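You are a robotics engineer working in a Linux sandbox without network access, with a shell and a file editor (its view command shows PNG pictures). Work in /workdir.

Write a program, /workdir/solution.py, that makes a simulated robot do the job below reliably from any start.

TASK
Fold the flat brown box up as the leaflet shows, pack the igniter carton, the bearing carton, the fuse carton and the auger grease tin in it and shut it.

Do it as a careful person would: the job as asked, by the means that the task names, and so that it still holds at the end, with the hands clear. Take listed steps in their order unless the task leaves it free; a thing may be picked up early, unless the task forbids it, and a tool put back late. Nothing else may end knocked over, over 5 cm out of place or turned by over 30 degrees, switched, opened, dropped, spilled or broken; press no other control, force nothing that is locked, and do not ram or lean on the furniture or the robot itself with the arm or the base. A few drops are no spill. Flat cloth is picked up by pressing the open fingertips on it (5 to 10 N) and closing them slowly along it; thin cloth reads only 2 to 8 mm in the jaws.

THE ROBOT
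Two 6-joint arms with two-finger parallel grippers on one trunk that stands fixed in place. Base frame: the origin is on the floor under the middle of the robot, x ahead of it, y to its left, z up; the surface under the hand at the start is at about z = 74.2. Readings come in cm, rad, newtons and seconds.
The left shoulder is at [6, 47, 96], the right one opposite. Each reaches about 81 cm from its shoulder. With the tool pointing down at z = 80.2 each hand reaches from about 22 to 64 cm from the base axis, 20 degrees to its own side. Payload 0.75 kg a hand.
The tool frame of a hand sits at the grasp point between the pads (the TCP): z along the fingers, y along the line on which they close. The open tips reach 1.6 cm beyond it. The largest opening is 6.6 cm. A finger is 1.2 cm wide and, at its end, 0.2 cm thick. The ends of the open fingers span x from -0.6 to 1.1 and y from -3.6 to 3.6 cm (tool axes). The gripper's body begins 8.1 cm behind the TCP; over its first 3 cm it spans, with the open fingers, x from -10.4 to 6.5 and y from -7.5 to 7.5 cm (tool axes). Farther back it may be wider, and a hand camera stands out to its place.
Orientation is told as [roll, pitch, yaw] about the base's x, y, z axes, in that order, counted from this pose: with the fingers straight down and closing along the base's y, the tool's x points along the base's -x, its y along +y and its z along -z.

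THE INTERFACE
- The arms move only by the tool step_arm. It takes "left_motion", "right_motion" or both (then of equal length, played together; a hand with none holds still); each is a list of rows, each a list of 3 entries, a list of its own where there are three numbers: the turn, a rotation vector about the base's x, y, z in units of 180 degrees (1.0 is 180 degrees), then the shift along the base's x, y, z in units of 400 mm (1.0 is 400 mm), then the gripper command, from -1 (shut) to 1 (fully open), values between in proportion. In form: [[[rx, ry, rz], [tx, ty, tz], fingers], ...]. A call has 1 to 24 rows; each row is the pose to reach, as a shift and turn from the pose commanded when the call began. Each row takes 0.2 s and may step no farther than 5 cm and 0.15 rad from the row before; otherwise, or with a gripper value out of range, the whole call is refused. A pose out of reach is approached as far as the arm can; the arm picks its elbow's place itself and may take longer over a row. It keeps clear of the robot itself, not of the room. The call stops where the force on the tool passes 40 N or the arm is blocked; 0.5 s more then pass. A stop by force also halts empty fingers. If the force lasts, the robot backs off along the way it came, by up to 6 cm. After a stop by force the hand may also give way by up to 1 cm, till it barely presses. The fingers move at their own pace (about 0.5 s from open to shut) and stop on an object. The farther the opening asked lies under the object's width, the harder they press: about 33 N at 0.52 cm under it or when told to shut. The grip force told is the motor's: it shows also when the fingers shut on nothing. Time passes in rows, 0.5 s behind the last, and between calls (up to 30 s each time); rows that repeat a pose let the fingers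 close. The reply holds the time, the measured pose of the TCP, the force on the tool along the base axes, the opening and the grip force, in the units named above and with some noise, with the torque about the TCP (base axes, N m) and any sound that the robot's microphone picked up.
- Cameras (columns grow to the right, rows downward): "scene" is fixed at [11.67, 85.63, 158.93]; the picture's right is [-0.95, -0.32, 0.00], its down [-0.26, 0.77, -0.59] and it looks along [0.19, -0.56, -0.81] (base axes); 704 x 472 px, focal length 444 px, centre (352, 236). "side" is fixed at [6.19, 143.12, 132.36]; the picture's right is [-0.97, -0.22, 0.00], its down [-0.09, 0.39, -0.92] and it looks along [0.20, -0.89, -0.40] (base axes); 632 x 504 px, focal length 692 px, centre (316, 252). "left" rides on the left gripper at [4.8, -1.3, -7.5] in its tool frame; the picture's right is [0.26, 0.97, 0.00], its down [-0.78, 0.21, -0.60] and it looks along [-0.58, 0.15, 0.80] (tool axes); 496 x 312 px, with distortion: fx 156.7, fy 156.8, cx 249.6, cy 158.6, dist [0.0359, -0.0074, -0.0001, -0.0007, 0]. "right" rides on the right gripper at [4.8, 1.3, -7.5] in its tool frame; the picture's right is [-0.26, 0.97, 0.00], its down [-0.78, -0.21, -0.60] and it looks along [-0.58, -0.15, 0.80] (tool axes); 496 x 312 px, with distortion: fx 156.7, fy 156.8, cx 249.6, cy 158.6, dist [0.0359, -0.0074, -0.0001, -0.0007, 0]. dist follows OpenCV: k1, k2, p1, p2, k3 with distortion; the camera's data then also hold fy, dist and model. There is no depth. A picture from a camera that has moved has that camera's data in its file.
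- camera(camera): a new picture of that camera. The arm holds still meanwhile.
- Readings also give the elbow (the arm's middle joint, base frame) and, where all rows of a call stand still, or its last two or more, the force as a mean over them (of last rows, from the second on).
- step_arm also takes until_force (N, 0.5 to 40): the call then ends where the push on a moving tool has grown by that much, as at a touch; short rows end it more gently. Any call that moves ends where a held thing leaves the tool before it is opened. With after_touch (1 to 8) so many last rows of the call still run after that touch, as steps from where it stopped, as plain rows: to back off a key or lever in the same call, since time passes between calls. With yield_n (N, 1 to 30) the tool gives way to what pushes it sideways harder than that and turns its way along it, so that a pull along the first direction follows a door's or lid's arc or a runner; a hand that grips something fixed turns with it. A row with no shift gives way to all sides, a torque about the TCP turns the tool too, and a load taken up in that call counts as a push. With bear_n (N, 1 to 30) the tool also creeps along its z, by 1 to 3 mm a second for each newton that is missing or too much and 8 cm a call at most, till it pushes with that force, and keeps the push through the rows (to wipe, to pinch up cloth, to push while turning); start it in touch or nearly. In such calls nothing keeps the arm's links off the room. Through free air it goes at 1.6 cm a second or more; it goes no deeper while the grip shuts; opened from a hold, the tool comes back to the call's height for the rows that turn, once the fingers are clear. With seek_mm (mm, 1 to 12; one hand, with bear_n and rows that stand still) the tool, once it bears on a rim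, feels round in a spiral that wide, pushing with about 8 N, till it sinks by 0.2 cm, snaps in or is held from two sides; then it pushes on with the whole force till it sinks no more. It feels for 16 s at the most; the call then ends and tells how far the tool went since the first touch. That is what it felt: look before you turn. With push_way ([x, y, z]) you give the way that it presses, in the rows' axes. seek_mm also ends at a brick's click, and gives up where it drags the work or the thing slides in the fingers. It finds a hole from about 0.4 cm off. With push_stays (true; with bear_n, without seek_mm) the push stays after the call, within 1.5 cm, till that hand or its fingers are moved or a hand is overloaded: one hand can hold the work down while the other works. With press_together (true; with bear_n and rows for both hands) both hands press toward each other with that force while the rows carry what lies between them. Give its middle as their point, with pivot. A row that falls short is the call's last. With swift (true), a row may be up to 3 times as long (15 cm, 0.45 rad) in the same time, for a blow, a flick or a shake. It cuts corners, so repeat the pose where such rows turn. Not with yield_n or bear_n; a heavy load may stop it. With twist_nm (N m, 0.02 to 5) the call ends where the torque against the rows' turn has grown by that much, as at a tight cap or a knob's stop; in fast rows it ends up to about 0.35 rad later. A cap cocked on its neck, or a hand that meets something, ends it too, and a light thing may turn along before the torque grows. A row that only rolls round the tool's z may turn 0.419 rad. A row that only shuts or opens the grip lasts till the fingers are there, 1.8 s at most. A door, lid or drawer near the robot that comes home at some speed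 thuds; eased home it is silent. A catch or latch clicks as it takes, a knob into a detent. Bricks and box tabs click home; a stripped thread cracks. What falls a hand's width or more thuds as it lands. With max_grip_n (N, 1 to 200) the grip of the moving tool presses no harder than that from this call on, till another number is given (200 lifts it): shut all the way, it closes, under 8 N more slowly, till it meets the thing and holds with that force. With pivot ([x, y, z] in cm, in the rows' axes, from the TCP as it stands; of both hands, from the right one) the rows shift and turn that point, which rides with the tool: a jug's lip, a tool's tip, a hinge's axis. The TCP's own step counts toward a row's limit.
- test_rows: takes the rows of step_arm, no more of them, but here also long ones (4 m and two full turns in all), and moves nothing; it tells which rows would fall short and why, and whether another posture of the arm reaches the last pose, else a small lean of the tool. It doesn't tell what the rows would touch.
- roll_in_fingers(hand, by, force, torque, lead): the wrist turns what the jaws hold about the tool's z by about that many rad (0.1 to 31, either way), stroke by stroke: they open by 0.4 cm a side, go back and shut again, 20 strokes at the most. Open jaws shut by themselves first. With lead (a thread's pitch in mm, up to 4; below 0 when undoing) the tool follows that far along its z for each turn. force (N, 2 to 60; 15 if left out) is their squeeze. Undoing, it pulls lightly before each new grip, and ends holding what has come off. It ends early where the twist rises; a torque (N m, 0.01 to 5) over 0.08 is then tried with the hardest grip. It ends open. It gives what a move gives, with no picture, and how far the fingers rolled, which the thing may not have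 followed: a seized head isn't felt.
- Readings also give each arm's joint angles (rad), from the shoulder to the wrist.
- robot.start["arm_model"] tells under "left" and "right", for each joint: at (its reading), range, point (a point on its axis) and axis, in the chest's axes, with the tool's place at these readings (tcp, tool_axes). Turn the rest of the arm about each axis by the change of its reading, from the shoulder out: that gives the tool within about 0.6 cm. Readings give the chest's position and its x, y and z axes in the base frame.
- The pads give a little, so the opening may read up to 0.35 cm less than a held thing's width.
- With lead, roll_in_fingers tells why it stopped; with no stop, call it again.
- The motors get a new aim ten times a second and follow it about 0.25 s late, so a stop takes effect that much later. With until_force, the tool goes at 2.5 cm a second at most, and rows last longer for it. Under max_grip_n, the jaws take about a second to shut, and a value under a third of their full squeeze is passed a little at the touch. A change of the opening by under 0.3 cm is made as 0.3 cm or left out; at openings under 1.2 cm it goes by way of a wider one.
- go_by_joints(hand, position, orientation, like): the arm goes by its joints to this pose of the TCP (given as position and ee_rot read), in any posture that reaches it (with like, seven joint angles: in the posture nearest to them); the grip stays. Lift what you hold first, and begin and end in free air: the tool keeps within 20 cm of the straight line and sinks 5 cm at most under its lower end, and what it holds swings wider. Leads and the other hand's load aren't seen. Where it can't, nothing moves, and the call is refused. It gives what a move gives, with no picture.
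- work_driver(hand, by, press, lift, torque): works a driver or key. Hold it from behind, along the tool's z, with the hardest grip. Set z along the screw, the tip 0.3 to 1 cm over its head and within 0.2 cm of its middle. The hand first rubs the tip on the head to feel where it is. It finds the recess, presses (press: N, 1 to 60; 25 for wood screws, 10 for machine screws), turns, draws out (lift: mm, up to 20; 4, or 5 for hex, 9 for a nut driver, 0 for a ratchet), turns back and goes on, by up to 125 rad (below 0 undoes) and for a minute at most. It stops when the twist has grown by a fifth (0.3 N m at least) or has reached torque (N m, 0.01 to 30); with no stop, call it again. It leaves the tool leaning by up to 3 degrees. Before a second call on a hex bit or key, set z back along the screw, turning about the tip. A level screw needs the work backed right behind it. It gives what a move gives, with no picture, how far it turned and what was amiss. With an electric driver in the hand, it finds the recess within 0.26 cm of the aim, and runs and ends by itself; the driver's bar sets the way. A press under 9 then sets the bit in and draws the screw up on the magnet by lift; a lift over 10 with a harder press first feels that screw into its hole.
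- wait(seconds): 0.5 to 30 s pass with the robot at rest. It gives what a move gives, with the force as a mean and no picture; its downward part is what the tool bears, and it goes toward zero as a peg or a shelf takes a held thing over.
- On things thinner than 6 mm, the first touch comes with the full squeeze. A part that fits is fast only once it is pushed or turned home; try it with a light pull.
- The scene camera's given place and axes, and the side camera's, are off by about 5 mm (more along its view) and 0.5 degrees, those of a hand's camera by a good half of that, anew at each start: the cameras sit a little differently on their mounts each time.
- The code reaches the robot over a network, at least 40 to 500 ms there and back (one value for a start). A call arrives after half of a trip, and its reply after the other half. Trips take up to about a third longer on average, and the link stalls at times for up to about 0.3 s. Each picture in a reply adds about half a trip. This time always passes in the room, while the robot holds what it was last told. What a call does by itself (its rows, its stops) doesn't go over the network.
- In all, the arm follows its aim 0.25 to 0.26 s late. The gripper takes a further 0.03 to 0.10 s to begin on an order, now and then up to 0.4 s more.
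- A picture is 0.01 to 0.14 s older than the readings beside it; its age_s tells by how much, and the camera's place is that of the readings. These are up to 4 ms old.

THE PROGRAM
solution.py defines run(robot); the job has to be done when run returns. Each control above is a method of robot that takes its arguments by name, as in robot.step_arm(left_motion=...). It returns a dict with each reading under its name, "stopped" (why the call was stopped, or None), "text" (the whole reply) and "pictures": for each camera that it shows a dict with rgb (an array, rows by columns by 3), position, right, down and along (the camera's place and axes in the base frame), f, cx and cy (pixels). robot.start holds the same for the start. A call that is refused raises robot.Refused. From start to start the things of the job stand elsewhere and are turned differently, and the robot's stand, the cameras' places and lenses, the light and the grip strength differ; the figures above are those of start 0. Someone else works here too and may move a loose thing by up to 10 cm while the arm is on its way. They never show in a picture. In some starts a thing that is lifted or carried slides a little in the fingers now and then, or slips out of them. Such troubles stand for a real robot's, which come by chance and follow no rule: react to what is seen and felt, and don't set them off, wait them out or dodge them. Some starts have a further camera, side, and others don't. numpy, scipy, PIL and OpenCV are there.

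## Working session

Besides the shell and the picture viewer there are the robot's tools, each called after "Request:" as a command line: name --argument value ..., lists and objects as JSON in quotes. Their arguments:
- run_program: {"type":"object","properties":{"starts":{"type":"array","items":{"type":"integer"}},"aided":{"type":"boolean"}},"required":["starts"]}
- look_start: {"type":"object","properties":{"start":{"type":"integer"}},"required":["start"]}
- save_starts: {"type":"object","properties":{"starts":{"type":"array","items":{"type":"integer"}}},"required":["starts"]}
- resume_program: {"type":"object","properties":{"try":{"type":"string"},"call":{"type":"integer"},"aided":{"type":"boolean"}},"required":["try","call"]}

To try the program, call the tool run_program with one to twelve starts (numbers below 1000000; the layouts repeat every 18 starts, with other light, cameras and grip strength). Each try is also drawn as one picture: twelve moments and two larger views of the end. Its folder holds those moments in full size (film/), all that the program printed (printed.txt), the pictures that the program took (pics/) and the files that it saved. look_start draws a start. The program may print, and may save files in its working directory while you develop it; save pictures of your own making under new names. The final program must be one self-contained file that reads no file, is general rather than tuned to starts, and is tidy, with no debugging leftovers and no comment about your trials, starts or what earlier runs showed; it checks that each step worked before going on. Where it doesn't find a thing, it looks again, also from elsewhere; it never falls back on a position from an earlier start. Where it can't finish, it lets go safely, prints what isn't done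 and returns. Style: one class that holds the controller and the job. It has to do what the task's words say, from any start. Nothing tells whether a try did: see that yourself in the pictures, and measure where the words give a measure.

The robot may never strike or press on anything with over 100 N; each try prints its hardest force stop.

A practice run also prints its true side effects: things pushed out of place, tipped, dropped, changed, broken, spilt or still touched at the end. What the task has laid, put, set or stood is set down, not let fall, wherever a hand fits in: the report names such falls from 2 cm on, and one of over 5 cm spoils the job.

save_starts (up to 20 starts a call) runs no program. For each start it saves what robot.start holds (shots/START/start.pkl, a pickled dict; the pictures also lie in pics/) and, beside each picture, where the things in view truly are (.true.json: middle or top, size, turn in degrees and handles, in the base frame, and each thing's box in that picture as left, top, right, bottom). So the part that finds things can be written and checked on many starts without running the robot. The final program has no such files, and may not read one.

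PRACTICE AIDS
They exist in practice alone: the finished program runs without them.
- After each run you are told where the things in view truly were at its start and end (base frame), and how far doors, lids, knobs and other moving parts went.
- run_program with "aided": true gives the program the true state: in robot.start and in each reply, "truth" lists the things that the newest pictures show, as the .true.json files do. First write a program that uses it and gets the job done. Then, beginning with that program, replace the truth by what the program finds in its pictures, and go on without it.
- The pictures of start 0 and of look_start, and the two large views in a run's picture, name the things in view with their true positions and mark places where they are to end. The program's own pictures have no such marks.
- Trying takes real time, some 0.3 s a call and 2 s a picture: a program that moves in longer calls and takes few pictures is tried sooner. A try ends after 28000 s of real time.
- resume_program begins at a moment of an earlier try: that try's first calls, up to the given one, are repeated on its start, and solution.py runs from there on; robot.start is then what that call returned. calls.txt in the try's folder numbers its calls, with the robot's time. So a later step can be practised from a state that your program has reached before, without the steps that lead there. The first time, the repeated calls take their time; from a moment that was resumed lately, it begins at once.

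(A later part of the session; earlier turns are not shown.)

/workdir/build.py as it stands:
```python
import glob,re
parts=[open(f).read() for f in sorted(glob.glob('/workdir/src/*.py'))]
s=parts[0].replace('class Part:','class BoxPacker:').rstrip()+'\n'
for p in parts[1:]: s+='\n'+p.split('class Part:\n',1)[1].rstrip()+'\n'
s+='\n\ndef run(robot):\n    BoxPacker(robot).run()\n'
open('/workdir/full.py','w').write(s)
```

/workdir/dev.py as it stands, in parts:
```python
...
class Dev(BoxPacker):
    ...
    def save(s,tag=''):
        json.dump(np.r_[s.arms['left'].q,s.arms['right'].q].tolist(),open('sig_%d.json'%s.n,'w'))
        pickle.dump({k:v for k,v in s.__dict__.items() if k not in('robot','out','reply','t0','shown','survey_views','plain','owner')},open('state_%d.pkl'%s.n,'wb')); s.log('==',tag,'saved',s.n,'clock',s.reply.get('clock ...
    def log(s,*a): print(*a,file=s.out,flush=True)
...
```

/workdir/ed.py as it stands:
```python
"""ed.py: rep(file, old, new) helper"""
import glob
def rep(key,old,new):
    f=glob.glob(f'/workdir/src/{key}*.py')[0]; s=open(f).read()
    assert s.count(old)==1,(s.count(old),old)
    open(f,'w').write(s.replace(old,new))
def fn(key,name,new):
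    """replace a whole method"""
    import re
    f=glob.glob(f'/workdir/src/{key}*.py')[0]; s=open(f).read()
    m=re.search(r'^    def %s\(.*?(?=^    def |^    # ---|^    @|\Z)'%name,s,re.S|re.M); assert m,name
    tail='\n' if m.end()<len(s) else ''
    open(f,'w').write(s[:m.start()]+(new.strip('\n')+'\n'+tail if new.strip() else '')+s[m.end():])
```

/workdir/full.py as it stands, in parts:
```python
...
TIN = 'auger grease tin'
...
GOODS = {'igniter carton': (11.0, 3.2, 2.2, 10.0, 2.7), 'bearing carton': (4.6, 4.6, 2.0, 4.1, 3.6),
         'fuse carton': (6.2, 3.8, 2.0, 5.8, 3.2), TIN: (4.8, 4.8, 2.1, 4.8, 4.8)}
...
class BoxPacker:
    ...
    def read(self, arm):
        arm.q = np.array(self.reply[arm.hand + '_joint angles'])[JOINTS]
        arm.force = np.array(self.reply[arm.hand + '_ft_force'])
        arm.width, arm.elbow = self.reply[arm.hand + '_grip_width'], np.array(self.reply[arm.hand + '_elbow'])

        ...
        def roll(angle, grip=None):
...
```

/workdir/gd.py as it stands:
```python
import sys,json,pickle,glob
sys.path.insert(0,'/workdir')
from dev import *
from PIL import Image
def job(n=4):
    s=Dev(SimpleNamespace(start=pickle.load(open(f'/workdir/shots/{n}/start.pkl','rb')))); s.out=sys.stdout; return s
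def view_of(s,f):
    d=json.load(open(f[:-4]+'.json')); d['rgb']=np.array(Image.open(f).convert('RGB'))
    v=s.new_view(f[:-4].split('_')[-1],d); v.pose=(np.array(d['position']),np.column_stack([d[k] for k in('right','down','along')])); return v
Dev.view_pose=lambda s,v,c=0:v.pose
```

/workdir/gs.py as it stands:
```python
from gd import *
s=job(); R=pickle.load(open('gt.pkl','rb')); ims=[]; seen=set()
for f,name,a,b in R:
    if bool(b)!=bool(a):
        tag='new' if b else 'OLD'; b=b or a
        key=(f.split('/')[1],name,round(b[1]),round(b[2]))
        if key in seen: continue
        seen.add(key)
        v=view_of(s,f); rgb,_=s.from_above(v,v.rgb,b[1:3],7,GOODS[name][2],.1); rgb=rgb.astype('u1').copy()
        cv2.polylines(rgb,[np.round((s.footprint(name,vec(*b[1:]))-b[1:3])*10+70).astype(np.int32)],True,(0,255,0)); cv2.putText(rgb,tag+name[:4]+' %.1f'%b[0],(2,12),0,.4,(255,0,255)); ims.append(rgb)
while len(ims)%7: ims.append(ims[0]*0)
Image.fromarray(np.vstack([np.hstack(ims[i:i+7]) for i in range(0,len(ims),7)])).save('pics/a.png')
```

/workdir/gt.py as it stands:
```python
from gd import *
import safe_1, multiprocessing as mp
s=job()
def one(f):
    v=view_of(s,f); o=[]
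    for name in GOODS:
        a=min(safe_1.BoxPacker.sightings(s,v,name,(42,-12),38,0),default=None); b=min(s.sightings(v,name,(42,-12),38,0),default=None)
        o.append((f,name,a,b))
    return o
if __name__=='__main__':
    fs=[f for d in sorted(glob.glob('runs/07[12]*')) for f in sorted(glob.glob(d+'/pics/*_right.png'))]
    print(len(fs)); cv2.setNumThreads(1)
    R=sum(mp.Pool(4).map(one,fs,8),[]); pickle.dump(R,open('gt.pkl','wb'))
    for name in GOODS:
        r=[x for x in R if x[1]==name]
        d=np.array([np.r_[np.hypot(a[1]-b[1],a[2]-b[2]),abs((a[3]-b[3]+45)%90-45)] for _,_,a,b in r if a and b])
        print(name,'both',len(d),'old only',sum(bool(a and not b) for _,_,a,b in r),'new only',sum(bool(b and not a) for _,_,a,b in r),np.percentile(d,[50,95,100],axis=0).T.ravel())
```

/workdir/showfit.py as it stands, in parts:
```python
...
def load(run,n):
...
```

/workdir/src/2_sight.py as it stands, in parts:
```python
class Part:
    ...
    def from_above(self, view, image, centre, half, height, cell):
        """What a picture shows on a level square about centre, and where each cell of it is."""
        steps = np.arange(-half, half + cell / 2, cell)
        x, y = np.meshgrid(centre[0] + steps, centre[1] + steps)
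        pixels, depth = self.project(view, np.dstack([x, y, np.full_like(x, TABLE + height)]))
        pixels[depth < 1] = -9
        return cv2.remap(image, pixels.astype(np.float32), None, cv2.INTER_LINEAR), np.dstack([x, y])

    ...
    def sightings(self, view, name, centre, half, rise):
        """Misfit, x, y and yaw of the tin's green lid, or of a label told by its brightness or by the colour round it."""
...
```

```bash
cd /workdir && cat dev.py dry.py tx.py mont.py; nproc
```

```text
import pickle,time,traceback,sys,glob,json
from full import *
np.set_printoptions(precision=2,suppress=True,linewidth=200)
NAMES={'front':'front wall','rim':'wall top','inner':'inner wall','back':'back wall','lid':'lid','flap':'lid flap'}
for a,b in(('far','right'),('near','left')): NAMES.update({a+' side':b+' side',a+' front ear':b+' front ear',a+' back ear':b+' back ear',a+' wing':b+' lid wing'})
SHORT=dict(zip(STATE,'x y yaw FW WT IW BW L LF fS fFE fBE fW nS nFE nBE nW'.split()))
class Dev(BoxPacker):
    def __init__(s,robot):
        if len(robot.start.get('pictures',{}))<3: robot.start['pictures']=pickle.load(open('/workdir/shots/4/start.pkl','rb'))['pictures']
        super().__init__(robot)
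    def dev(s,resume=None):
        s.out=open('log.txt','w'); s.n=0; s.seen={}; s.shown={}; s.t0=time.time()
        s.done=[]
        if resume=='auto':
            resume=None; sig=np.r_[s.arms['left'].q,s.arms['right'].q]; best=.012
            for f in sorted(glob.glob('/workdir/runs/*/sig_*.json'))[::-1][:600]:
                d=np.abs(np.array(json.load(open(f)))-sig).max()
                if d<best-.0005: best=d; resume=(f.split('/')[-2],int(f.split('_')[-1][:-5]))
            s.log('resume',resume,best)
        if resume: s.__dict__.update(pickle.load(open('/workdir/runs/%s/state_%d.pkl'%resume,'rb')))
        s.note(s.reply); return s
    def save(s,tag=''):
        json.dump(np.r_[s.arms['left'].q,s.arms['right'].q].tolist(),open('sig_%d.json'%s.n,'w'))
        pickle.dump({k:v for k,v in s.__dict__.items() if k not in('robot','out','reply','t0','shown','survey_views','plain','owner')},open('state_%d.pkl'%s.n,'wb')); s.log('==',tag,'saved',s.n,'clock',s.reply.get('clock'),'real',round(time.time()-s.t0))
    def log(s,*a): print(*a,file=s.out,flush=True)
    def note(s,r):
        for t in r.get('truth',[]): s.seen[t['name'].replace('flat brown box ','').replace('flat brown box','box')]=dict(t,n=s.n)
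    def call(s,name,**k):
        r=super().call(name,**k); s.n+=1; s.note(r)
        extra=[l for l in r['text'].split('\n') if l and not l.startswith(("stops so","left_",'right_','chest','clock','left joints','right joints','picture','camera'))]
        print(s.n,name,sys._getframe(2).f_code.co_name,{h:(s.tipof(h).round(1).tolist(),s.arms[h].force.round().tolist(),s.arms[h].width) for h in HANDS},s.truths(),file=open('texts.txt','a'))
        if extra and name!='camera': s.log('   >>',s.n,' | '.join(extra)[:160])
        return r
    def tipof(s,h):
        a=s.arms[h]; p,R=s.true_pose(a); return s.axes.T@(p+R@a.touch-s.origin)
    def true_state(s):
        t=s.seen.get('box'); 
        if not t: return None
        yaw=t['yaw']
        for n,sg in(('front wall',-1),('back wall',1)):
            if n in s.seen:
                y=np.degrees(np.arctan2(sg*s.seen[n]['axis'][1],sg*s.seen[n]['axis'][0]))
                if abs(y-yaw)<1: yaw=(y+yaw)/2; break
        return np.array([*t['centre'][:2],yaw]+[s.seen.get(NAMES[n],{}).get('now',0) for n in STATE[3:]])
    def truths(s):
        T=s.true_state()
        return '' if T is None else ' '.join(f'{SHORT[n]}={v:.3g}' for n,v in zip(STATE,T) if abs(v)>.9)+f" tilt={s.seen['box']['tilt']}"*(s.seen['box']['tilt']>0)
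    def compare(s,views,tag=''):
        T=s.true_state(); o=[]
        for i,n in enumerate(STATE[3:],3):
            stale='?' if T is not None and s.seen.get(NAMES[n],{}).get('n',0)<s.n-4 else ''
            e=0 if T is None else s.box[i]-T[i]
            if abs(s.box[i]-s.shown.get(n,0))>3 or abs(e-s.shown.get(n+'e',0))>4 and not stale:
                o.append(f'{SHORT[n]}={s.box[i]:.0f}'+(f'~{s.doubt[i]:.0f}' if s.doubt[i]>2.5 else '')+(f'({T[i]:.0f}{stale})' if abs(e)>2.5 else '')); s.shown[n]=s.box[i]; s.shown[n+'e']=e
        s.log(f'#{s.n} {tag}',*s.box[:3].round(1),'' if T is None else 'e'+str((s.box[:3]-T[:3]).round(1)),f'q={s.borne_out(views):.2f}',*o)
    def fit(s,views,tune=False):
        before=s.box.copy(),s.doubt.copy(); ok=super().fit(views,tune); f=sys._getframe(1)
        while f.f_code.co_name in('look','watch','fit','watch_lid'): f=f.f_back
        T=s.true_state(); e=np.zeros(3) if T is None else s.box[:3]-T[:3]; last=getattr(s,'last_e',e); s.last_e=e
        if f.f_code.co_name!='approach' or not ok or np.any(np.abs(e-last)>(.3,.3,1)) or np.abs(s.box-before[0])[3:].max()>6 or np.abs(s.box-before[0])[:2].max()>1: s.compare(views,f.f_code.co_name+('' if ok else ' BAD'))
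        pickle.dump(([(v.camera.name,v.q,v.K,v.rgb.astype('u1')) for v in views],before,s.box,s.errors,s.true_state()),open(f'fit_{s.n}.pkl','wb'))
        return ok
    def play(s,aims,o):
        k=getattr(s,'fine',0)
        if not k: return super().play(aims,o)
        for i in range(0,len(aims),k): super().play(aims[i:i+k],o)
    def stages(s,*fs):
        try:
            for f in fs:
                f=f if isinstance(f,tuple) else (f,)
                if f[0].__name__ in s.done: continue
                f[0](*f[1:]); s.done.append(f[0].__name__); s.save(f[0].__name__+str(f[1:] or ''))
        except Exception as e: s.log('FAILED',repr(e),[f'{f.name}:{f.lineno}' for f in traceback.extract_tb(e.__traceback__)[1:]]); s.log(s.truths())
    def everything(s,last='shut'):
        L=[s.prepare,s.clear_the_table,s.far_side,s.near_side,s.front_ears,s.fold_front,s.back_ears,s.lid_up,s.wings,s.pack,s.shut]
        s.stages(*L[:[f.__name__ for f in L].index(last)+1])
    def recover(s,t):
        s.log('TROUBLE',s.n,str(t)[:90],[f'{f.name}:{f.lineno}' for f in traceback.extract_tb(t.__traceback__)[1:-1]],s.truths())
        if getattr(s,'strict',0): raise RuntimeError('strict')
        super().recover(t)
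"""Dry run of solution.py on a purely kinematic stand-in: catches reach and Python errors, and near misses."""
import sys,pickle,os,json,glob
sys.path.insert(0,'/workdir')
from dev import *
N=sys.argv[1:] or ['4']
class Fake:
    class Refused(Exception): pass
    def __init__(f,n):
        f.start=pickle.load(open(f'/workdir/shots/{n}/start.pkl','rb')); f.t=0; f.T={}; f.n=n
        for p in sorted(glob.glob(f'/workdir/shots/{n}/pics/*.true.json')):
            for t in json.load(open(p))['things']: f.T[t['name']]=t
    def rep(f):
        r=dict(f.start); r['pictures']={}; r['text']=''; r['stopped']=None; r['clock']=round(f.t,1); r['truth']=[]; r['heard']='click, click'
        for h,a in f.job.arms.items():
            q=np.zeros(7); q[JOINTS]=a.goal; r[h+'_joint angles']=q.tolist(); r[h+'_grip_width']=5.9 if a.grip==4.1 else a.grip if a.grip>0 else f.hold
        return r
    hold=0
    def step_arm(f,**k):
        f.t+=.5+.2*max(len(v) for n,v in k.items() if n.endswith('motion'))
        if 'max_grip_n' in k and 'transfer' not in stack(): f.hold=5.9 if k['max_grip_n']<20 else .2
        return f.rep()
    def wait(f,seconds): f.t+=seconds; return f.rep()
def stack():
    f=sys._getframe(); o=[]
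    while f: o.append(f.f_code.co_name); f=f.f_back
    return o
od=Dev.dev
def d(s,resume=None):
    resume=None if resume=='auto' else resume; F.job=s; od(s,resume); s.out=sys.stdout; s.lim={}; s.near={}; s.pics=0; s.dry=s.strict=True
    if resume: s.reply=F.rep()
    return s
Dev.dev=d
def save(s,tag=''):
    print('==',tag,'calls',s.n,'pics',s.pics,'clock',round(F.t),*[h[0]+' j2<%d j3>%d j5>%d j4<%d j6<%d'%tuple(v) for h,v in s.lim.items()],*['%s %.1f %s'%(k,*v) for k,v in s.near.items()]); s.lim.clear(); s.near.clear()
Dev.save=save; Dev.learn=lambda *a:None
def views(s,*n): s.pics+=len(n) or 4; return []
Dev.views=views; Dev.fit=lambda s,*a,**k:True; Dev.borne_out=lambda *a:1.
def fb(s,v):
    t=F.T['flat brown box']; s.box[:3]=*t['centre'][:2],t['yaw']; F.pos={n:vec(*F.T[n]['centre'][:2],F.T[n]['yaw']) for n in GOODS}; return True
Dev.find_blank=fb
def mt(s,v):
    lo=min(p[1] for p in F.pos.values()); lo=min(-30,lo-9); s.table=np.float32([(21,lo),(80,lo),(80,60),(21,60)])
    t=F.T.get('box leaflet',dict(centre=(80,20),yaw=-90)); s.leaflet=np.float32(np.array(mirrored([(21,-9.6),(21,9.6)]))@rot(Z,t['yaw'])[:2,:2].T+t['centre'][:2])
Dev.map_table=mt
ob=BoxPacker.shut_lid
def sl(s): ob(s); s.expect('lid',92,1)
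Dev.shut_lid=sl
obs=BoxPacker.break_side
def bs(s,end,k): obs(s,end,k); s.expect(end+' side',23,1)
Dev.break_side=bs
orf=BoxPacker.roll_front
def rf(s): orf(s); s.expect('front',90,1); s.expect('inner',99,1)
Dev.roll_front=rf
def fg(s,v,name,centre,half,rise=0):
    f=sys._getframe(1)
    if f.f_code.co_name=='transfer':
        F.hold=GOODS[name][1]
        if half==12:
            p=f.f_locals['plan']; print('  >',name[:5],F.pos[name].round(),'->',s.in_box(centre) if rise else centre,p.hand,p.take) if p.take[1:]!=(0,0) or p.hand=='left' else 0; F.pos[name]=np.array(centre)
    return F.pos[name].copy()
Dev.find_good=fg
Dev.back_off=lambda s:BoxPacker.back_off(s) if sys.exc_info()[1] is None else (print('BACK OFF',repr(sys.exc_info()[1]),[f.name for f in traceback.extract_tb(sys.exc_info()[2])]),sys.exit())
om=BoxPacker.play
def play(s,aims,o):
    who=[n for n in stack()[2:] if n not in('travel','approach','look','move','bear','play')][0]
    def note(k,v,lim):
        if v<lim and v<s.near.get(k,(99,))[0]: s.near[k]=(v,who)
    for row in aims:
        P={}
        for h,a in s.arms.items():
            p,R,g=row.get(h,(*a.aim,a.grip)); P[h]=s.hand_points(SimpleNamespace(p=p,R=R),max(g,0)); b=P[h][84:]
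            P[h]=np.vstack([P[h],[p-R[:,2]*k+R@e for k in(12,16,20) for e in(3*X,-3*X,3*Y,-3*Y)]])
            if h in row:
                if (b[:,2]<84.5).any(): note(h[0]+'stand',b[b[:,2]<84.5,0].min()-18,1)
                note(h[0]+'leaf',np.min(np.maximum(.36*(P[h][:,2]-TABLE)-s.inside(s.leaflet,P[h]),P[h][:,2]-101)) if hasattr(s,'leaflet') else 9,1.5)
        note('hands',np.linalg.norm(P['left'][:,None]-P['right'],axis=2).min(),4)
    return om(s,aims,o)
Dev.play=play
of=BoxPacker.aim_for
def af(s,arm,q,*a):
    d=np.degrees(q); v=s.lim.get(arm.hand,[-99,999,999,0,0]); s.lim[arm.hand]=[max(v[0],d[1]),min(v[1],d[2]),min(v[2],d[4]),max(v[3],abs(d[3])),max(v[4],abs(d[5]))]
    return of(s,arm,q,*a)
Dev.aim_for=af
os.makedirs('/tmp/dry',exist_ok=True); os.chdir('/tmp/dry')
import solution
for n in N:
    print('START',n); F=Fake(n)
    try: solution.run(F)
    except SystemExit: pass
import sys,glob,re
d=sorted(glob.glob(f'/workdir/runs/{sys.argv[1]}'))[-1]; a,b=int(sys.argv[2]),int(sys.argv[3]); hands=sys.argv[4] if len(sys.argv)>4 else 'lr'
last=None
for l in open(d+'/texts.txt'):
    m=re.match(r"(\d+) (\S+) (\S+) (\{.*\}) ?(.*)",l)
    if not m or not a<=int(m[1])<=b or m[2]=='camera': continue
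    H=eval(m[4]); T=dict(x.split('=') for x in m[5].split()); ch=' '.join(f'{k}={v}' for k,v in T.items() if not last or last.get(k)!=v); last=T
    print(m[1],m[3][:9],*[h[0].upper()+' %.1f %.1f %.1f'%tuple(v[0])+' F%d,%d,%d'%tuple(v[1])+' w%.2f'%v[2] for h,v in H.items() if h[0] in hands],ch)
import sys,glob
from PIL import Image, ImageDraw
# usage: mont.py cols scale [crop l,t,r,b] files...
cols=int(sys.argv[1]); sc=float(sys.argv[2]); fs=sys.argv[3:]; crop=None
if ',' in fs[0]: crop=tuple(map(int,fs[0].split(','))); fs=fs[1:]
ims=[]
for f in fs:
    im=Image.open(f).convert('RGB')
    if crop and not f.endswith(('left.png','right.png')): im=im.crop(crop)
    if f.endswith(('left.png','right.png')): im=im.rotate(180)
    im=im.resize((int(im.width*sc),int(im.height*sc)),Image.LANCZOS).point(lambda v:int(255*(v/255)**0.75))
    ImageDraw.Draw(im).text((3,3),f.split('/')[-1][:-4],fill=(255,255,0)); ims.append(im)
w=max(i.width for i in ims);h=max(i.height for i in ims)
M=Image.new('RGB',(w*cols,h*((len(ims)+cols-1)//cols)))
for i,im in enumerate(ims): M.paste(im,((i%cols)*w,(i//cols)*h))
M.save('/workdir/pics/a.png'); print(M.size)
2
```

```bash
cd /workdir && cat > t.py <<'E'
from gd import *
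s=job()
ims=[]
for k in (707,728,738,709,717):
    f=glob.glob(f'runs/073_start12/pics/{k}_right.png')[0]; v=view_of(s,f)
    T=[json.loads(l) for l in []]
    r=list(s.sightings(v,'bearing carton',(42,-12),38,0))
    print(k,len(r))
print(open('runs/073_start12/log.txt').read()[-2500:])
E
python3 t.py; python3 - <<'E'
import pickle
d=pickle.load(open('/workdir/runs/073_start12/state_662.pkl','rb'))
print(d['goods'], d['box'][:3]); print({k:(v['centre'],v['yaw']) for k,v in d['seen'].items() if 'carton' in k or 'tin' in k})
E
```

```text
707 10
728 9
738 10
709 11
717 9
ing 37.0 1.3 18.2 e[-0.5 -0.2  1. ] q=0.86 L=12(9) fW=64
#544 carry 37.6 2.1 13.1 e[-0.4 -0.1  1.1] q=0.95
#555 approach BAD 37.5 2.0 13.3 e[-0.5 -0.2  1.2] q=0.61
   >> 564 stopped in row 3 (left hand): the held thing left the tool; the commanded pose is now the measured one
   >> 565 stopped in row 1 (left hand): the held thing left the tool; the commanded pose is now the measured one
   >> 566 stopped in row 1 (left hand): the held thing left the tool; the commanded pose is now the measured one
   >> 567 stopped in row 1 (left hand): the held thing left the tool; the commanded pose is now the measured one
   >> 568 stopped in row 1 (left hand): the held thing left the tool; the commanded pose is now the measured one
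   >> 569 stopped in row 1 (left hand): the held thing left the tool; the commanded pose is now the measured one
#578 press_wing 37.2 1.8 15.0 e[-0.4 -0.1  1. ] q=0.95 L=7 fW=96
#592 carry 35.3 2.2 -11.3 e[-0.4 -0.1  0.7] q=0.94
#615 bend_wing 35.4 2.0 -11.8 e[-0.4 -0.4  1.1] q=0.90 BW=34 nW=59
   >> 624 stopped in row 3 (left hand): the held thing left the tool; the commanded pose is now the measured one
#633 press_wing 35.4 1.7 -12.2 e[-0.4 -0.6  1. ] q=0.92 BW=30(33) L=13(8) nW=94~5(97?)
#648 bend_flap 35.4 1.7 -12.5 e[-0.4 -0.5  0.7] q=0.94 BW=26 LF=59
#652 approach 35.2 1.8 -12.7 e[-0.4 -0.   0.5] q=0.99
#662 carry 33.9 -4.4 -3.5 e[-0.4 -0.2  0.8] q=0.98 nW=97
== wings saved 662 clock None real 1408
TROUBLE 704 the igniter carton cannot be got hold of ['<lambda>:909'] x=34.3 y=-4.2 yaw=-4.29 FW=89.5 WT=80.5 IW=98.5 BW=27.4 L=8 LF=58.8 fS=90.1 fFE=89.6 fBE=87.8 fW=96.9 nS=90.8 nFE=89.6 nBE=87.9 nW=97.1
#713 recover 33.9 -4.5 -3.5 e[-0.4 -0.3  0.8] q=0.97
   >> 744 stopped in row 5 (right hand): the held thing left the tool; the commanded pose is now the measured one
TROUBLE 744 stopped in row 5 (right hand): the held thing left the tool; the commanded pose is now the ['<lambda>:909', 'transfer:835', 'approach:345', 'travel:339', 'move:272', 'play:65'] x=34.3 y=-4.2 yaw=-4.29 FW=89.5 WT=80.5 IW=98.5 BW=27.4 L=8 LF=58.8 fS=90.1 fFE=89.6 fBE=87.8 fW=96.9 nS=90.8 nFE=89.6 nBE=87.9 nW=97.1
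#753 recover 33.9 -4.4 -3.5 e[-0.4 -0.2  0.8] q=0.97
== pack saved 804 clock None real 1636
#808 approach BAD 33.8 -4.3 -3.4 e[-0.5 -0.1  0.6] q=0.59
#822 shut_lid 33.8 -5.0 -3.7 e[-0.5 -0.4  0.6] q=0.96 WT=82(87) BW=87(90) L=67(63)
#837 shut_lid 33.6 -5.5 -3.5 e[-0.6 -0.   0.8] q=1.00 IW=98(92) BW=90 L=93~15 LF=85~15
== shut saved 837 clock None real 1728

{'igniter carton': array([ 30.04, -23.06, 180.  ]), 'bearing carton': array([ 52.56, -25.08,  90.  ]), 'fuse carton': array([ 43.66, -24.32,  90.  ]), 'auger grease tin': array([ 49.08, -38.64,  90.  ])} [33.85510639 -4.37928258 -3.47358399]
{'igniter carton': ([29.8, -23.0, 75.3], 0.0), 'bearing carton': ([52.7, -25.2, 75.2], -90.0), 'fuse carton': ([43.6, -24.5, 75.2], 91.0), 'auger grease tin': ([49.2, -38.7, 75.3], -178.0)}
```

```bash
cd /workdir && python3 tx.py 073_start12 735 775 r | cut -c1-160; grep -n "" runs/073_start12/calls.txt | sed -n 742,748p | cut -c1-250; ls runs/073_start12/ | head -30; ls runs/073_start12/pics | awk -F_ '$1>735 && $1<775' | grep png | tr '\n' ' '
```

```text
735 play R -2.6 4.7 9.9 F1,0,-3 w6.54 x=34.3 y=-4.2 yaw=-4.29 FW=89.5 WT=80.5 IW=98.5 BW=27.4 L=8 LF=58.8 fS=90.1 fFE=89.6 fBE=87.8 fW=96.9 nS=90.8 nFE=89.6 nBE
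737 play R -2.7 -19.9 23.6 F3,4,0 w6.54 
739 play R 18.5 -19.3 9.3 F-4,-2,1 w6.54 
741 play R 20.0 -19.2 3.5 F-4,-2,1 w6.54 
742 play R 19.8 -19.4 0.7 F1,1,2 w6.54 
743 play R 19.9 -19.2 0.7 F-3,-2,2 w4.56 
744 play R 17.9 -13.2 6.9 F0,1,0 w2.69 
745 play R 18.0 -13.1 6.9 F3,2,1 w0.00 
746 play R 18.2 -12.7 8.4 F1,1,-4 w1.50 
747 play R 18.2 -12.7 8.6 F1,0,-2 w1.50 
748 play R 17.1 -13.7 16.4 F3,3,-3 w1.50 
749 play R 0.0 -11.7 22.7 F4,4,-1 w6.58 
754 play R -2.6 -19.7 25.2 F-2,-3,-2 w6.58 
756 play R 18.1 -19.4 9.1 F-4,-2,0 w6.58 
758 play R 19.5 -19.5 3.4 F-4,-1,1 w6.58 
759 play R 19.3 -19.7 0.5 F1,1,2 w6.58 
760 play R 19.5 -19.3 0.8 F-3,-1,2 w4.56 
761 play R 5.9 3.6 6.2 F-3,-4,0 w4.56 
765 play R 5.9 3.6 2.2 F-1,0,1 w4.56 
766 play R 5.9 3.7 1.3 F-5,-6,6 w4.56 
767 play R 6.1 3.6 1.0 F0,1,-1 w5.56 yaw=-4
768 play R 6.3 3.8 5.1 F0,-1,-2 w5.56 
769 play R 6.3 3.7 10.1 F1,1,-2 w6.56 
771 play R 11.0 -19.1 9.0 F4,3,-2 w6.56 
773 play R 10.6 -19.2 3.3 F0,0,1 w5.97 
774 play R 10.6 -19.1 0.6 F1,1,1 w5.97 
775 play R 10.5 -19.3 0.4 F0,0,5 w3.72 
742:742 1147.2 s step_arm
743:743 1149.6 s step_arm
744:744 1152.0 s step_arm
745:745 1153.6 s step_arm
746:746 1155.1 s step_arm
747:747 1157.1 s step_arm
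748:748 1159.0 s step_arm
calls.txt
film
film.png
fit_100.pkl
fit_104.pkl
fit_114.pkl
fit_131.pkl
fit_136.pkl
fit_164.pkl
fit_168.pkl
fit_196.pkl
fit_200.pkl
fit_221.pkl
fit_225.pkl
fit_235.pkl
fit_239.pkl
fit_267.pkl
fit_271.pkl
fit_289.pkl
fit_293.pkl
fit_303.pkl
fit_307.pkl
fit_314.pkl
fit_324.pkl
fit_328.pkl
fit_338.pkl
fit_344.pkl
fit_358.pkl
fit_362.pkl
fit_369.pkl
736_right.png 738_right.png 744_scene.png 745_right.png 746_left.png 747_side.png 749_right.png 751_right.png 753_right.png 755_right.png 757_right.png 762_scene.png 763_left.png 764_right.png 770_right.png 772_right.png 774_right.png 
```

```bash
cd /workdir && cat > t.py <<'E'
from gd import *
s=job()
ims=[]
for k in (707,728,738,709,717):
    f=glob.glob(f'runs/073_start12/pics/{k}_right.png')[0]; v=view_of(s,f)
    rgb,_=s.from_above(v,v.rgb,(30,-23),9,2.2,.08)
    r,g,b=rgb.transpose(2,0,1)+8
    ims.append(np.vstack([rgb.clip(0,255),np.dstack([((r-g)*3+60).clip(0,255)]*3),np.dstack([((r/g-1)*300+40).clip(0,255)]*3)]))
Image.fromarray(np.hstack(ims).astype('u1')).save('pics/a.png')
E
python3 t.py
```

```text
(no output)
```

View /workdir/pics/a.png

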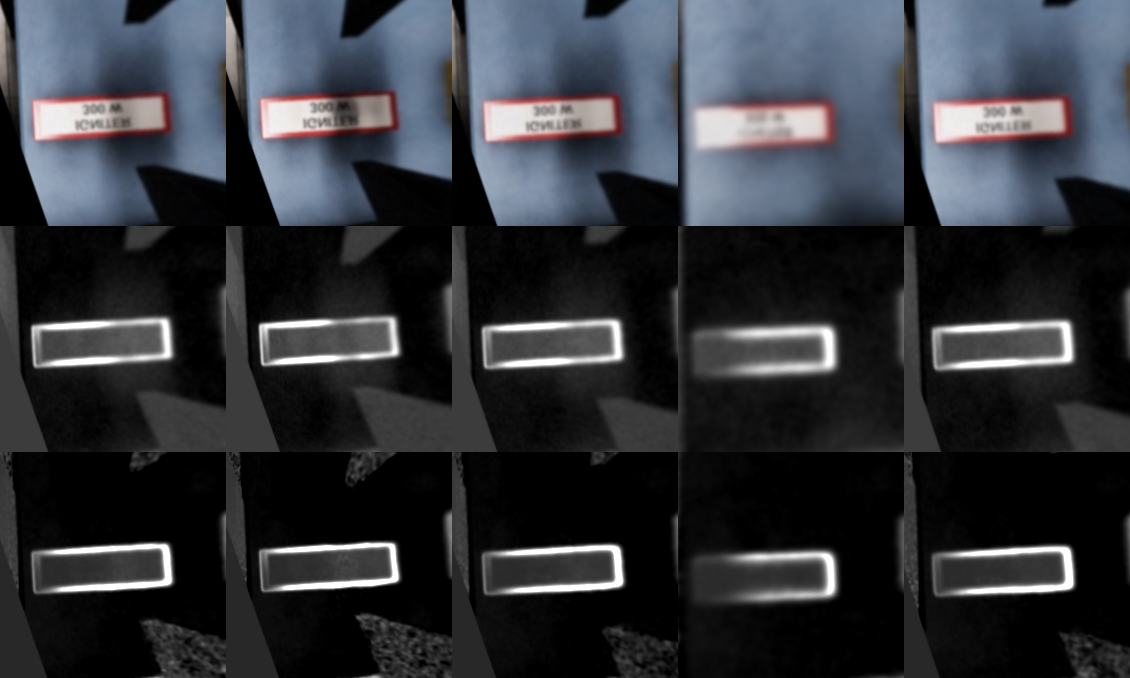

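```bash
cd /workdir && cp full.py safe_2.py && cat > e1.py <<'E'
from ed import *
fn('2','sightings','''
    def sightings(self, view, name, centre, half, rise):
        """Misfit, x, y and yaw of the tin's green lid, or of a label told by its brightness or by the colour round it."""
        height, size, cell = GOODS[name][2], GOODS[name][3:], 0.12
        rgb, places = self.from_above(view, view.rgb, centre, half, rise + height, cell)
        red, green, blue = rgb.transpose(2, 0, 1) + 8
        image = cv2.morphologyEx(green - np.maximum(red, blue) if name == TIN else rgb.min(2), cv2.MORPH_CLOSE, np.ones((5, 5)))
        masks = [(image > level, 1.1) for level in (range(12, 70, 6) if name == TIN else range(90, 250, 10))]
        if name != TIN:
            tint = {'igniter carton': red / green, 'bearing carton': blue / red, 'fuse carton': green / blue}[name]
            masks += [((tint < level) & (green > 30), 0.9) for level in np.geomspace(1.08, 1.55, 12)]
        for mask, most in masks:
            for contour in cv2.findContours(mask.astype(np.uint8), cv2.RETR_LIST, cv2.CHAIN_APPROX_NONE)[0]:
                middle, sides, yaw = cv2.minAreaRect(contour)
                if min(sides) * cell < 1.5:
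                    continue
                full = np.average([cv2.contourArea(contour), cv2.contourArea(cv2.convexHull(contour))], weights=(1, 2)) / np.prod(sides)
                misfit = np.abs(np.sort(sides)[::-1] * cell - size).sum() + 4 * abs(full - (0.785 if name == TIN else 0.95))
                if misfit > most:
                    continue
                rings = (cv2.boxPoints((middle, np.add(sides, margin / cell), yaw)) for margin in (0.5, -0.6))
                rings = (np.linspace(ring, np.roll(ring, 1, 0), 12).round().astype(int).clip(0, len(rgb) - 1).reshape(-1, 2) for ring in rings)
                (r, g, b), label = (np.median(rgb[ring[:, 1], ring[:, 0]], 0) for ring in rings)
                rimmed = {'igniter carton': r > 1.12 * g, 'bearing carton': b > 1.04 * r, 'fuse carton': g > 1.1 * b and r < 1.3 * g}
                if name == TIN or rimmed[name] and max(r, g, b) > 55 and label.min() > max(90, 0.7 * label.max(), min(r, g, b) + 10):
                    yield (misfit, *(places[0, 0] + cell * np.array(middle)), yaw + 90 * (sides[1] > sides[0]))
''')
E
python3 e1.py && python3 build.py && cat > t.py <<'E'
from gd import *
import safe_2
s=job()
for k in (707,728,738,709,717):
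    f=glob.glob(f'runs/073_start12/pics/{k}_right.png')[0]; v=view_of(s,f)
    t=time.time(); r=list(s.sightings(v,'igniter carton',(42,-12),38,0)); print(k,len(r),np.round(min(r,default=0),2),round(time.time()-t,2))
E
python3 t.py; sed -i 's/safe_1/safe_2/g; s/07\[12\]/07[123]/; s/Pool(4)/Pool(2)/' gt.py; ls -d runs/07[123]*| wc -l
```

```text
707 3 [  0.47  28.79 -22.66 175.24] 0.07
728 3 [  0.47  28.91 -22.89 173.91] 0.05
738 3 [  0.53  28.67 -22.6  175.24] 0.05
709 0 0 0.05
717 5 [  0.52  28.53 -22.27 177.88] 0.05
16
```

```bash
cd /workdir && sed -i 's/for margin in (0.5, -0.6)/for margin in (0.36, -0.6)/' src/2_sight.py && python3 build.py && python3 t.py && time python3 gt.py && python3 gs.py
```

```text
707 3 [  0.47  28.79 -22.66 175.24] 0.07
728 3 [  0.47  28.91 -22.89 173.91] 0.05
738 3 [  0.53  28.67 -22.6  175.24] 0.05
709 0 0 0.05
717 5 [  0.52  28.53 -22.27 177.88] 0.05
1495
igniter carton both 334 old only 0 new only 52 [0.   0.13 0.38 0.   1.25 3.63]
bearing carton both 537 old only 2 new only 21 [0.   0.08 0.25 0.   2.05 5.19]
fuse carton both 523 old only 1 new only 26 [0.   0.1  0.46 0.   2.28 6.34]
auger grease tin both 518 old only 2 new only 0 [ 0.    0.    0.08  0.    0.   45.  ]
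real	4m27.337s
user	7m49.967s
sys	0m57.139s
```

View /workdir/pics/a.png

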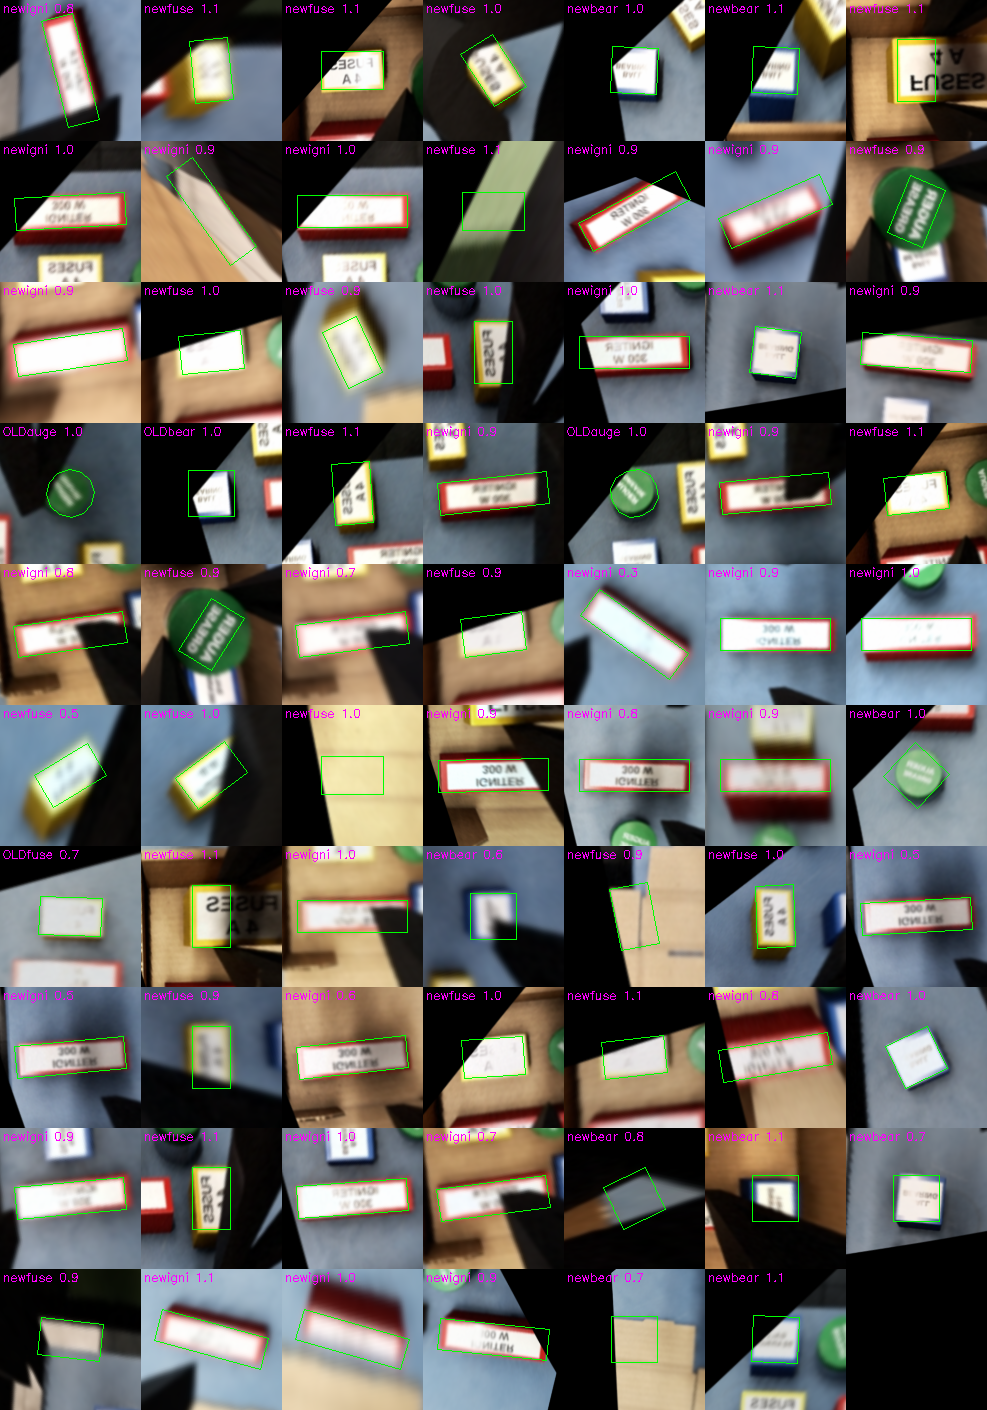

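```bash
cd /workdir && cat > e1.py <<'E'
from ed import *
fn('2','sightings','''
    def sightings(self, view, name, centre, half, rise):
        """Misfit, x, y and yaw of the tin's green lid, or of a label told by its brightness or by the colour round it."""
        height, size, cell = GOODS[name][2], GOODS[name][3:], 0.12
        rgb, places = self.from_above(view, view.rgb, centre, half, rise + height, cell)
        red, green, blue = rgb.transpose(2, 0, 1) + 8
        image = cv2.morphologyEx(green - np.maximum(red, blue) if name == TIN else rgb.min(2), cv2.MORPH_CLOSE, np.ones((5, 5)))
        masks = [(image > level, 1.1) for level in (range(12, 70, 6) if name == TIN else range(90, 250, 10))]
        if name != TIN:
            tint = {'igniter carton': red / green, 'bearing carton': blue / red, 'fuse carton': green / blue}[name]
            masks += [((tint < level) & (green > 30), 0.9) for level in np.geomspace(1.08, 1.55, 12)]

        def is_label(middle, sides, yaw):
            rings = (cv2.boxPoints((middle, np.add(sides, margin / cell), yaw)) for margin in (0.36, -0.6))
            rim, label = (tuple(np.linspace(ring, np.roll(ring, 1, 0), 12).round().astype(int).clip(0, len(rgb) - 1).T[::-1]) for ring in rings)
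            (r, g, b), white = (np.median(rgb[ring], (0, 1)) for ring in (rim, label))
            hue = {'igniter carton': r > 1.12 * g, 'bearing carton': b > max(1.04 * r, g), 'fuse carton': g > 1.1 * b and 0.8 * g < r < 1.3 * g}
            return (hue[name] and max(r, g, b) > 55 and white.min() > max(90, 0.7 * white.max(), min(r, g, b) + 10)
                    and np.percentile(tint[rim], 40) > 1.07 * np.median(tint[label]))

        for mask, most in masks:
            for contour in cv2.findContours(mask.astype(np.uint8), cv2.RETR_LIST, cv2.CHAIN_APPROX_NONE)[0]:
                middle, sides, yaw = cv2.minAreaRect(contour)
                if min(sides) * cell < 1.5:
                    continue
                full = (cv2.contourArea(contour) + cv2.contourArea(cv2.convexHull(contour))) / 2 / np.prod(sides)
                misfit = np.abs(np.sort(sides)[::-1] * cell - size).sum() + 4 * abs(full - (0.785 if name == TIN else 0.95))
                if misfit < most and (name == TIN or is_label(middle, sides, yaw)):
                    yield (misfit, *(places[0, 0] + cell * np.array(middle)), yaw + 90 * (sides[1] > sides[0]))
''')
E
python3 e1.py && python3 build.py && python3 t.py && cat > gt2.py <<'E'
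from gd import *
import multiprocessing as mp
s=job(); R=pickle.load(open('gt.pkl','rb'))
def one(x):
    f,name,a,b=x
    if not(a or b): return x
    c=(a or b)[1:3]
    return f,name,a,min(s.sightings(view_of(s,f),name,c,9,0),default=None)
if __name__=='__main__':
    cv2.setNumThreads(1); R=mp.Pool(2).map(one,R,8); pickle.dump(R,open('gt2.pkl','wb'))
    for name in GOODS:
        r=[x for x in R if x[1]==name]
        d=np.array([np.r_[np.hypot(a[1]-b[1],a[2]-b[2]),abs((a[3]-b[3]+45)%90-45)] for _,_,a,b in r if a and b])
        print(name,'both',len(d),'old only',sum(bool(a and not b) for _,_,a,b in r),'new only',sum(bool(b and not a) for _,_,a,b in r),np.percentile(d,[50,95,100],axis=0).T.ravel())
E
time python3 gt2.py; sed -i 's/gt.pkl/gt2.pkl/' gs.py; python3 gs.py
```

```text
707 2 [  0.54  28.79 -22.66 175.24] 0.07
728 3 [  0.54  28.91 -22.89 173.91] 0.05
738 3 [  0.6   28.71 -22.46 176.99] 0.05
709 0 0 0.05
717 2 [  0.59  28.53 -22.27 177.88] 0.05
igniter carton both 330 old only 4 new only 43 [0.03 0.13 0.37 0.09 1.75 3.6 ]
bearing carton both 533 old only 6 new only 10 [ 0.01  0.08 10.14  0.    3.18  5.19]
fuse carton both 484 old only 40 new only 13 [0.02 0.09 0.34 0.18 3.37 5.71]
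auger grease tin both 516 old only 4 new only 0 [ 0.02  0.08  0.15  0.   45.   45.  ]
real	0m22.406s
user	0m43.828s
sys	0m0.343s
```

View /workdir/pics/a.png

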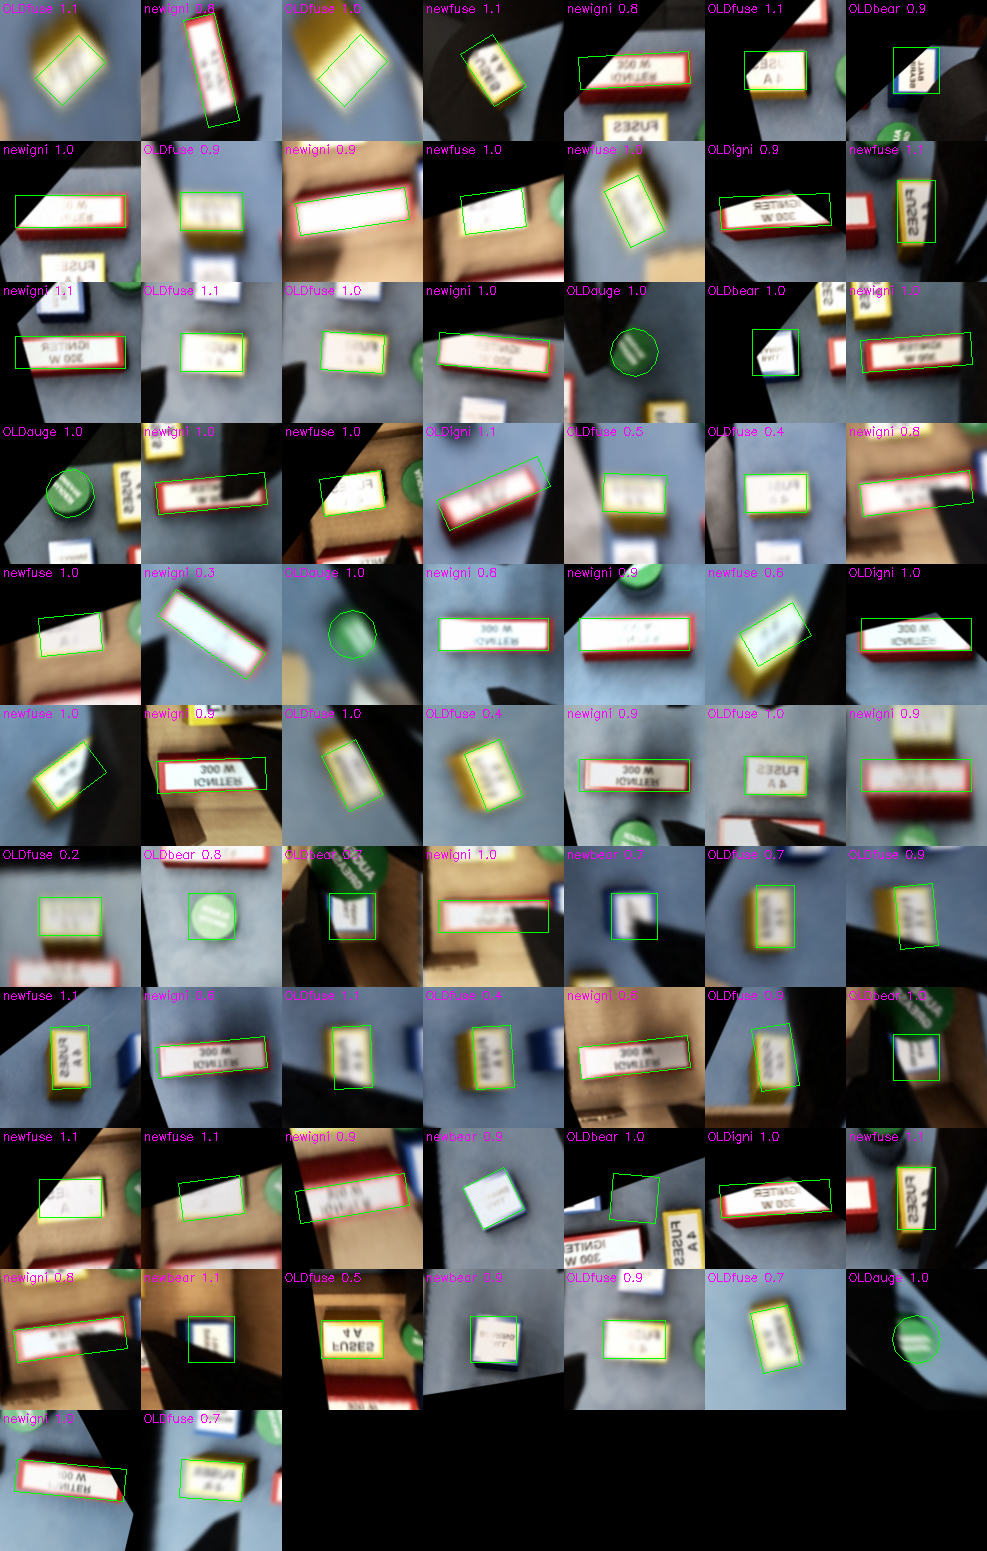

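```bash
cd /workdir && sed -i 's/np.percentile(tint\[rim\], 40) > 1.07 \*/np.percentile(tint[rim], 60) > 1.04 */' src/2_sight.py && python3 build.py && python3 gt2.py; python3 gs.py
```

```text
igniter carton both 333 old only 1 new only 47 [0.03 0.14 0.37 0.09 1.83 4.93]
bearing carton both 536 old only 3 new only 11 [ 0.01  0.08 10.14  0.    3.23  6.34]
fuse carton both 522 old only 2 new only 14 [0.02 0.11 0.34 0.17 3.37 6.71]
auger grease tin both 516 old only 4 new only 0 [ 0.02  0.08  0.15  0.   45.   45.  ]
```

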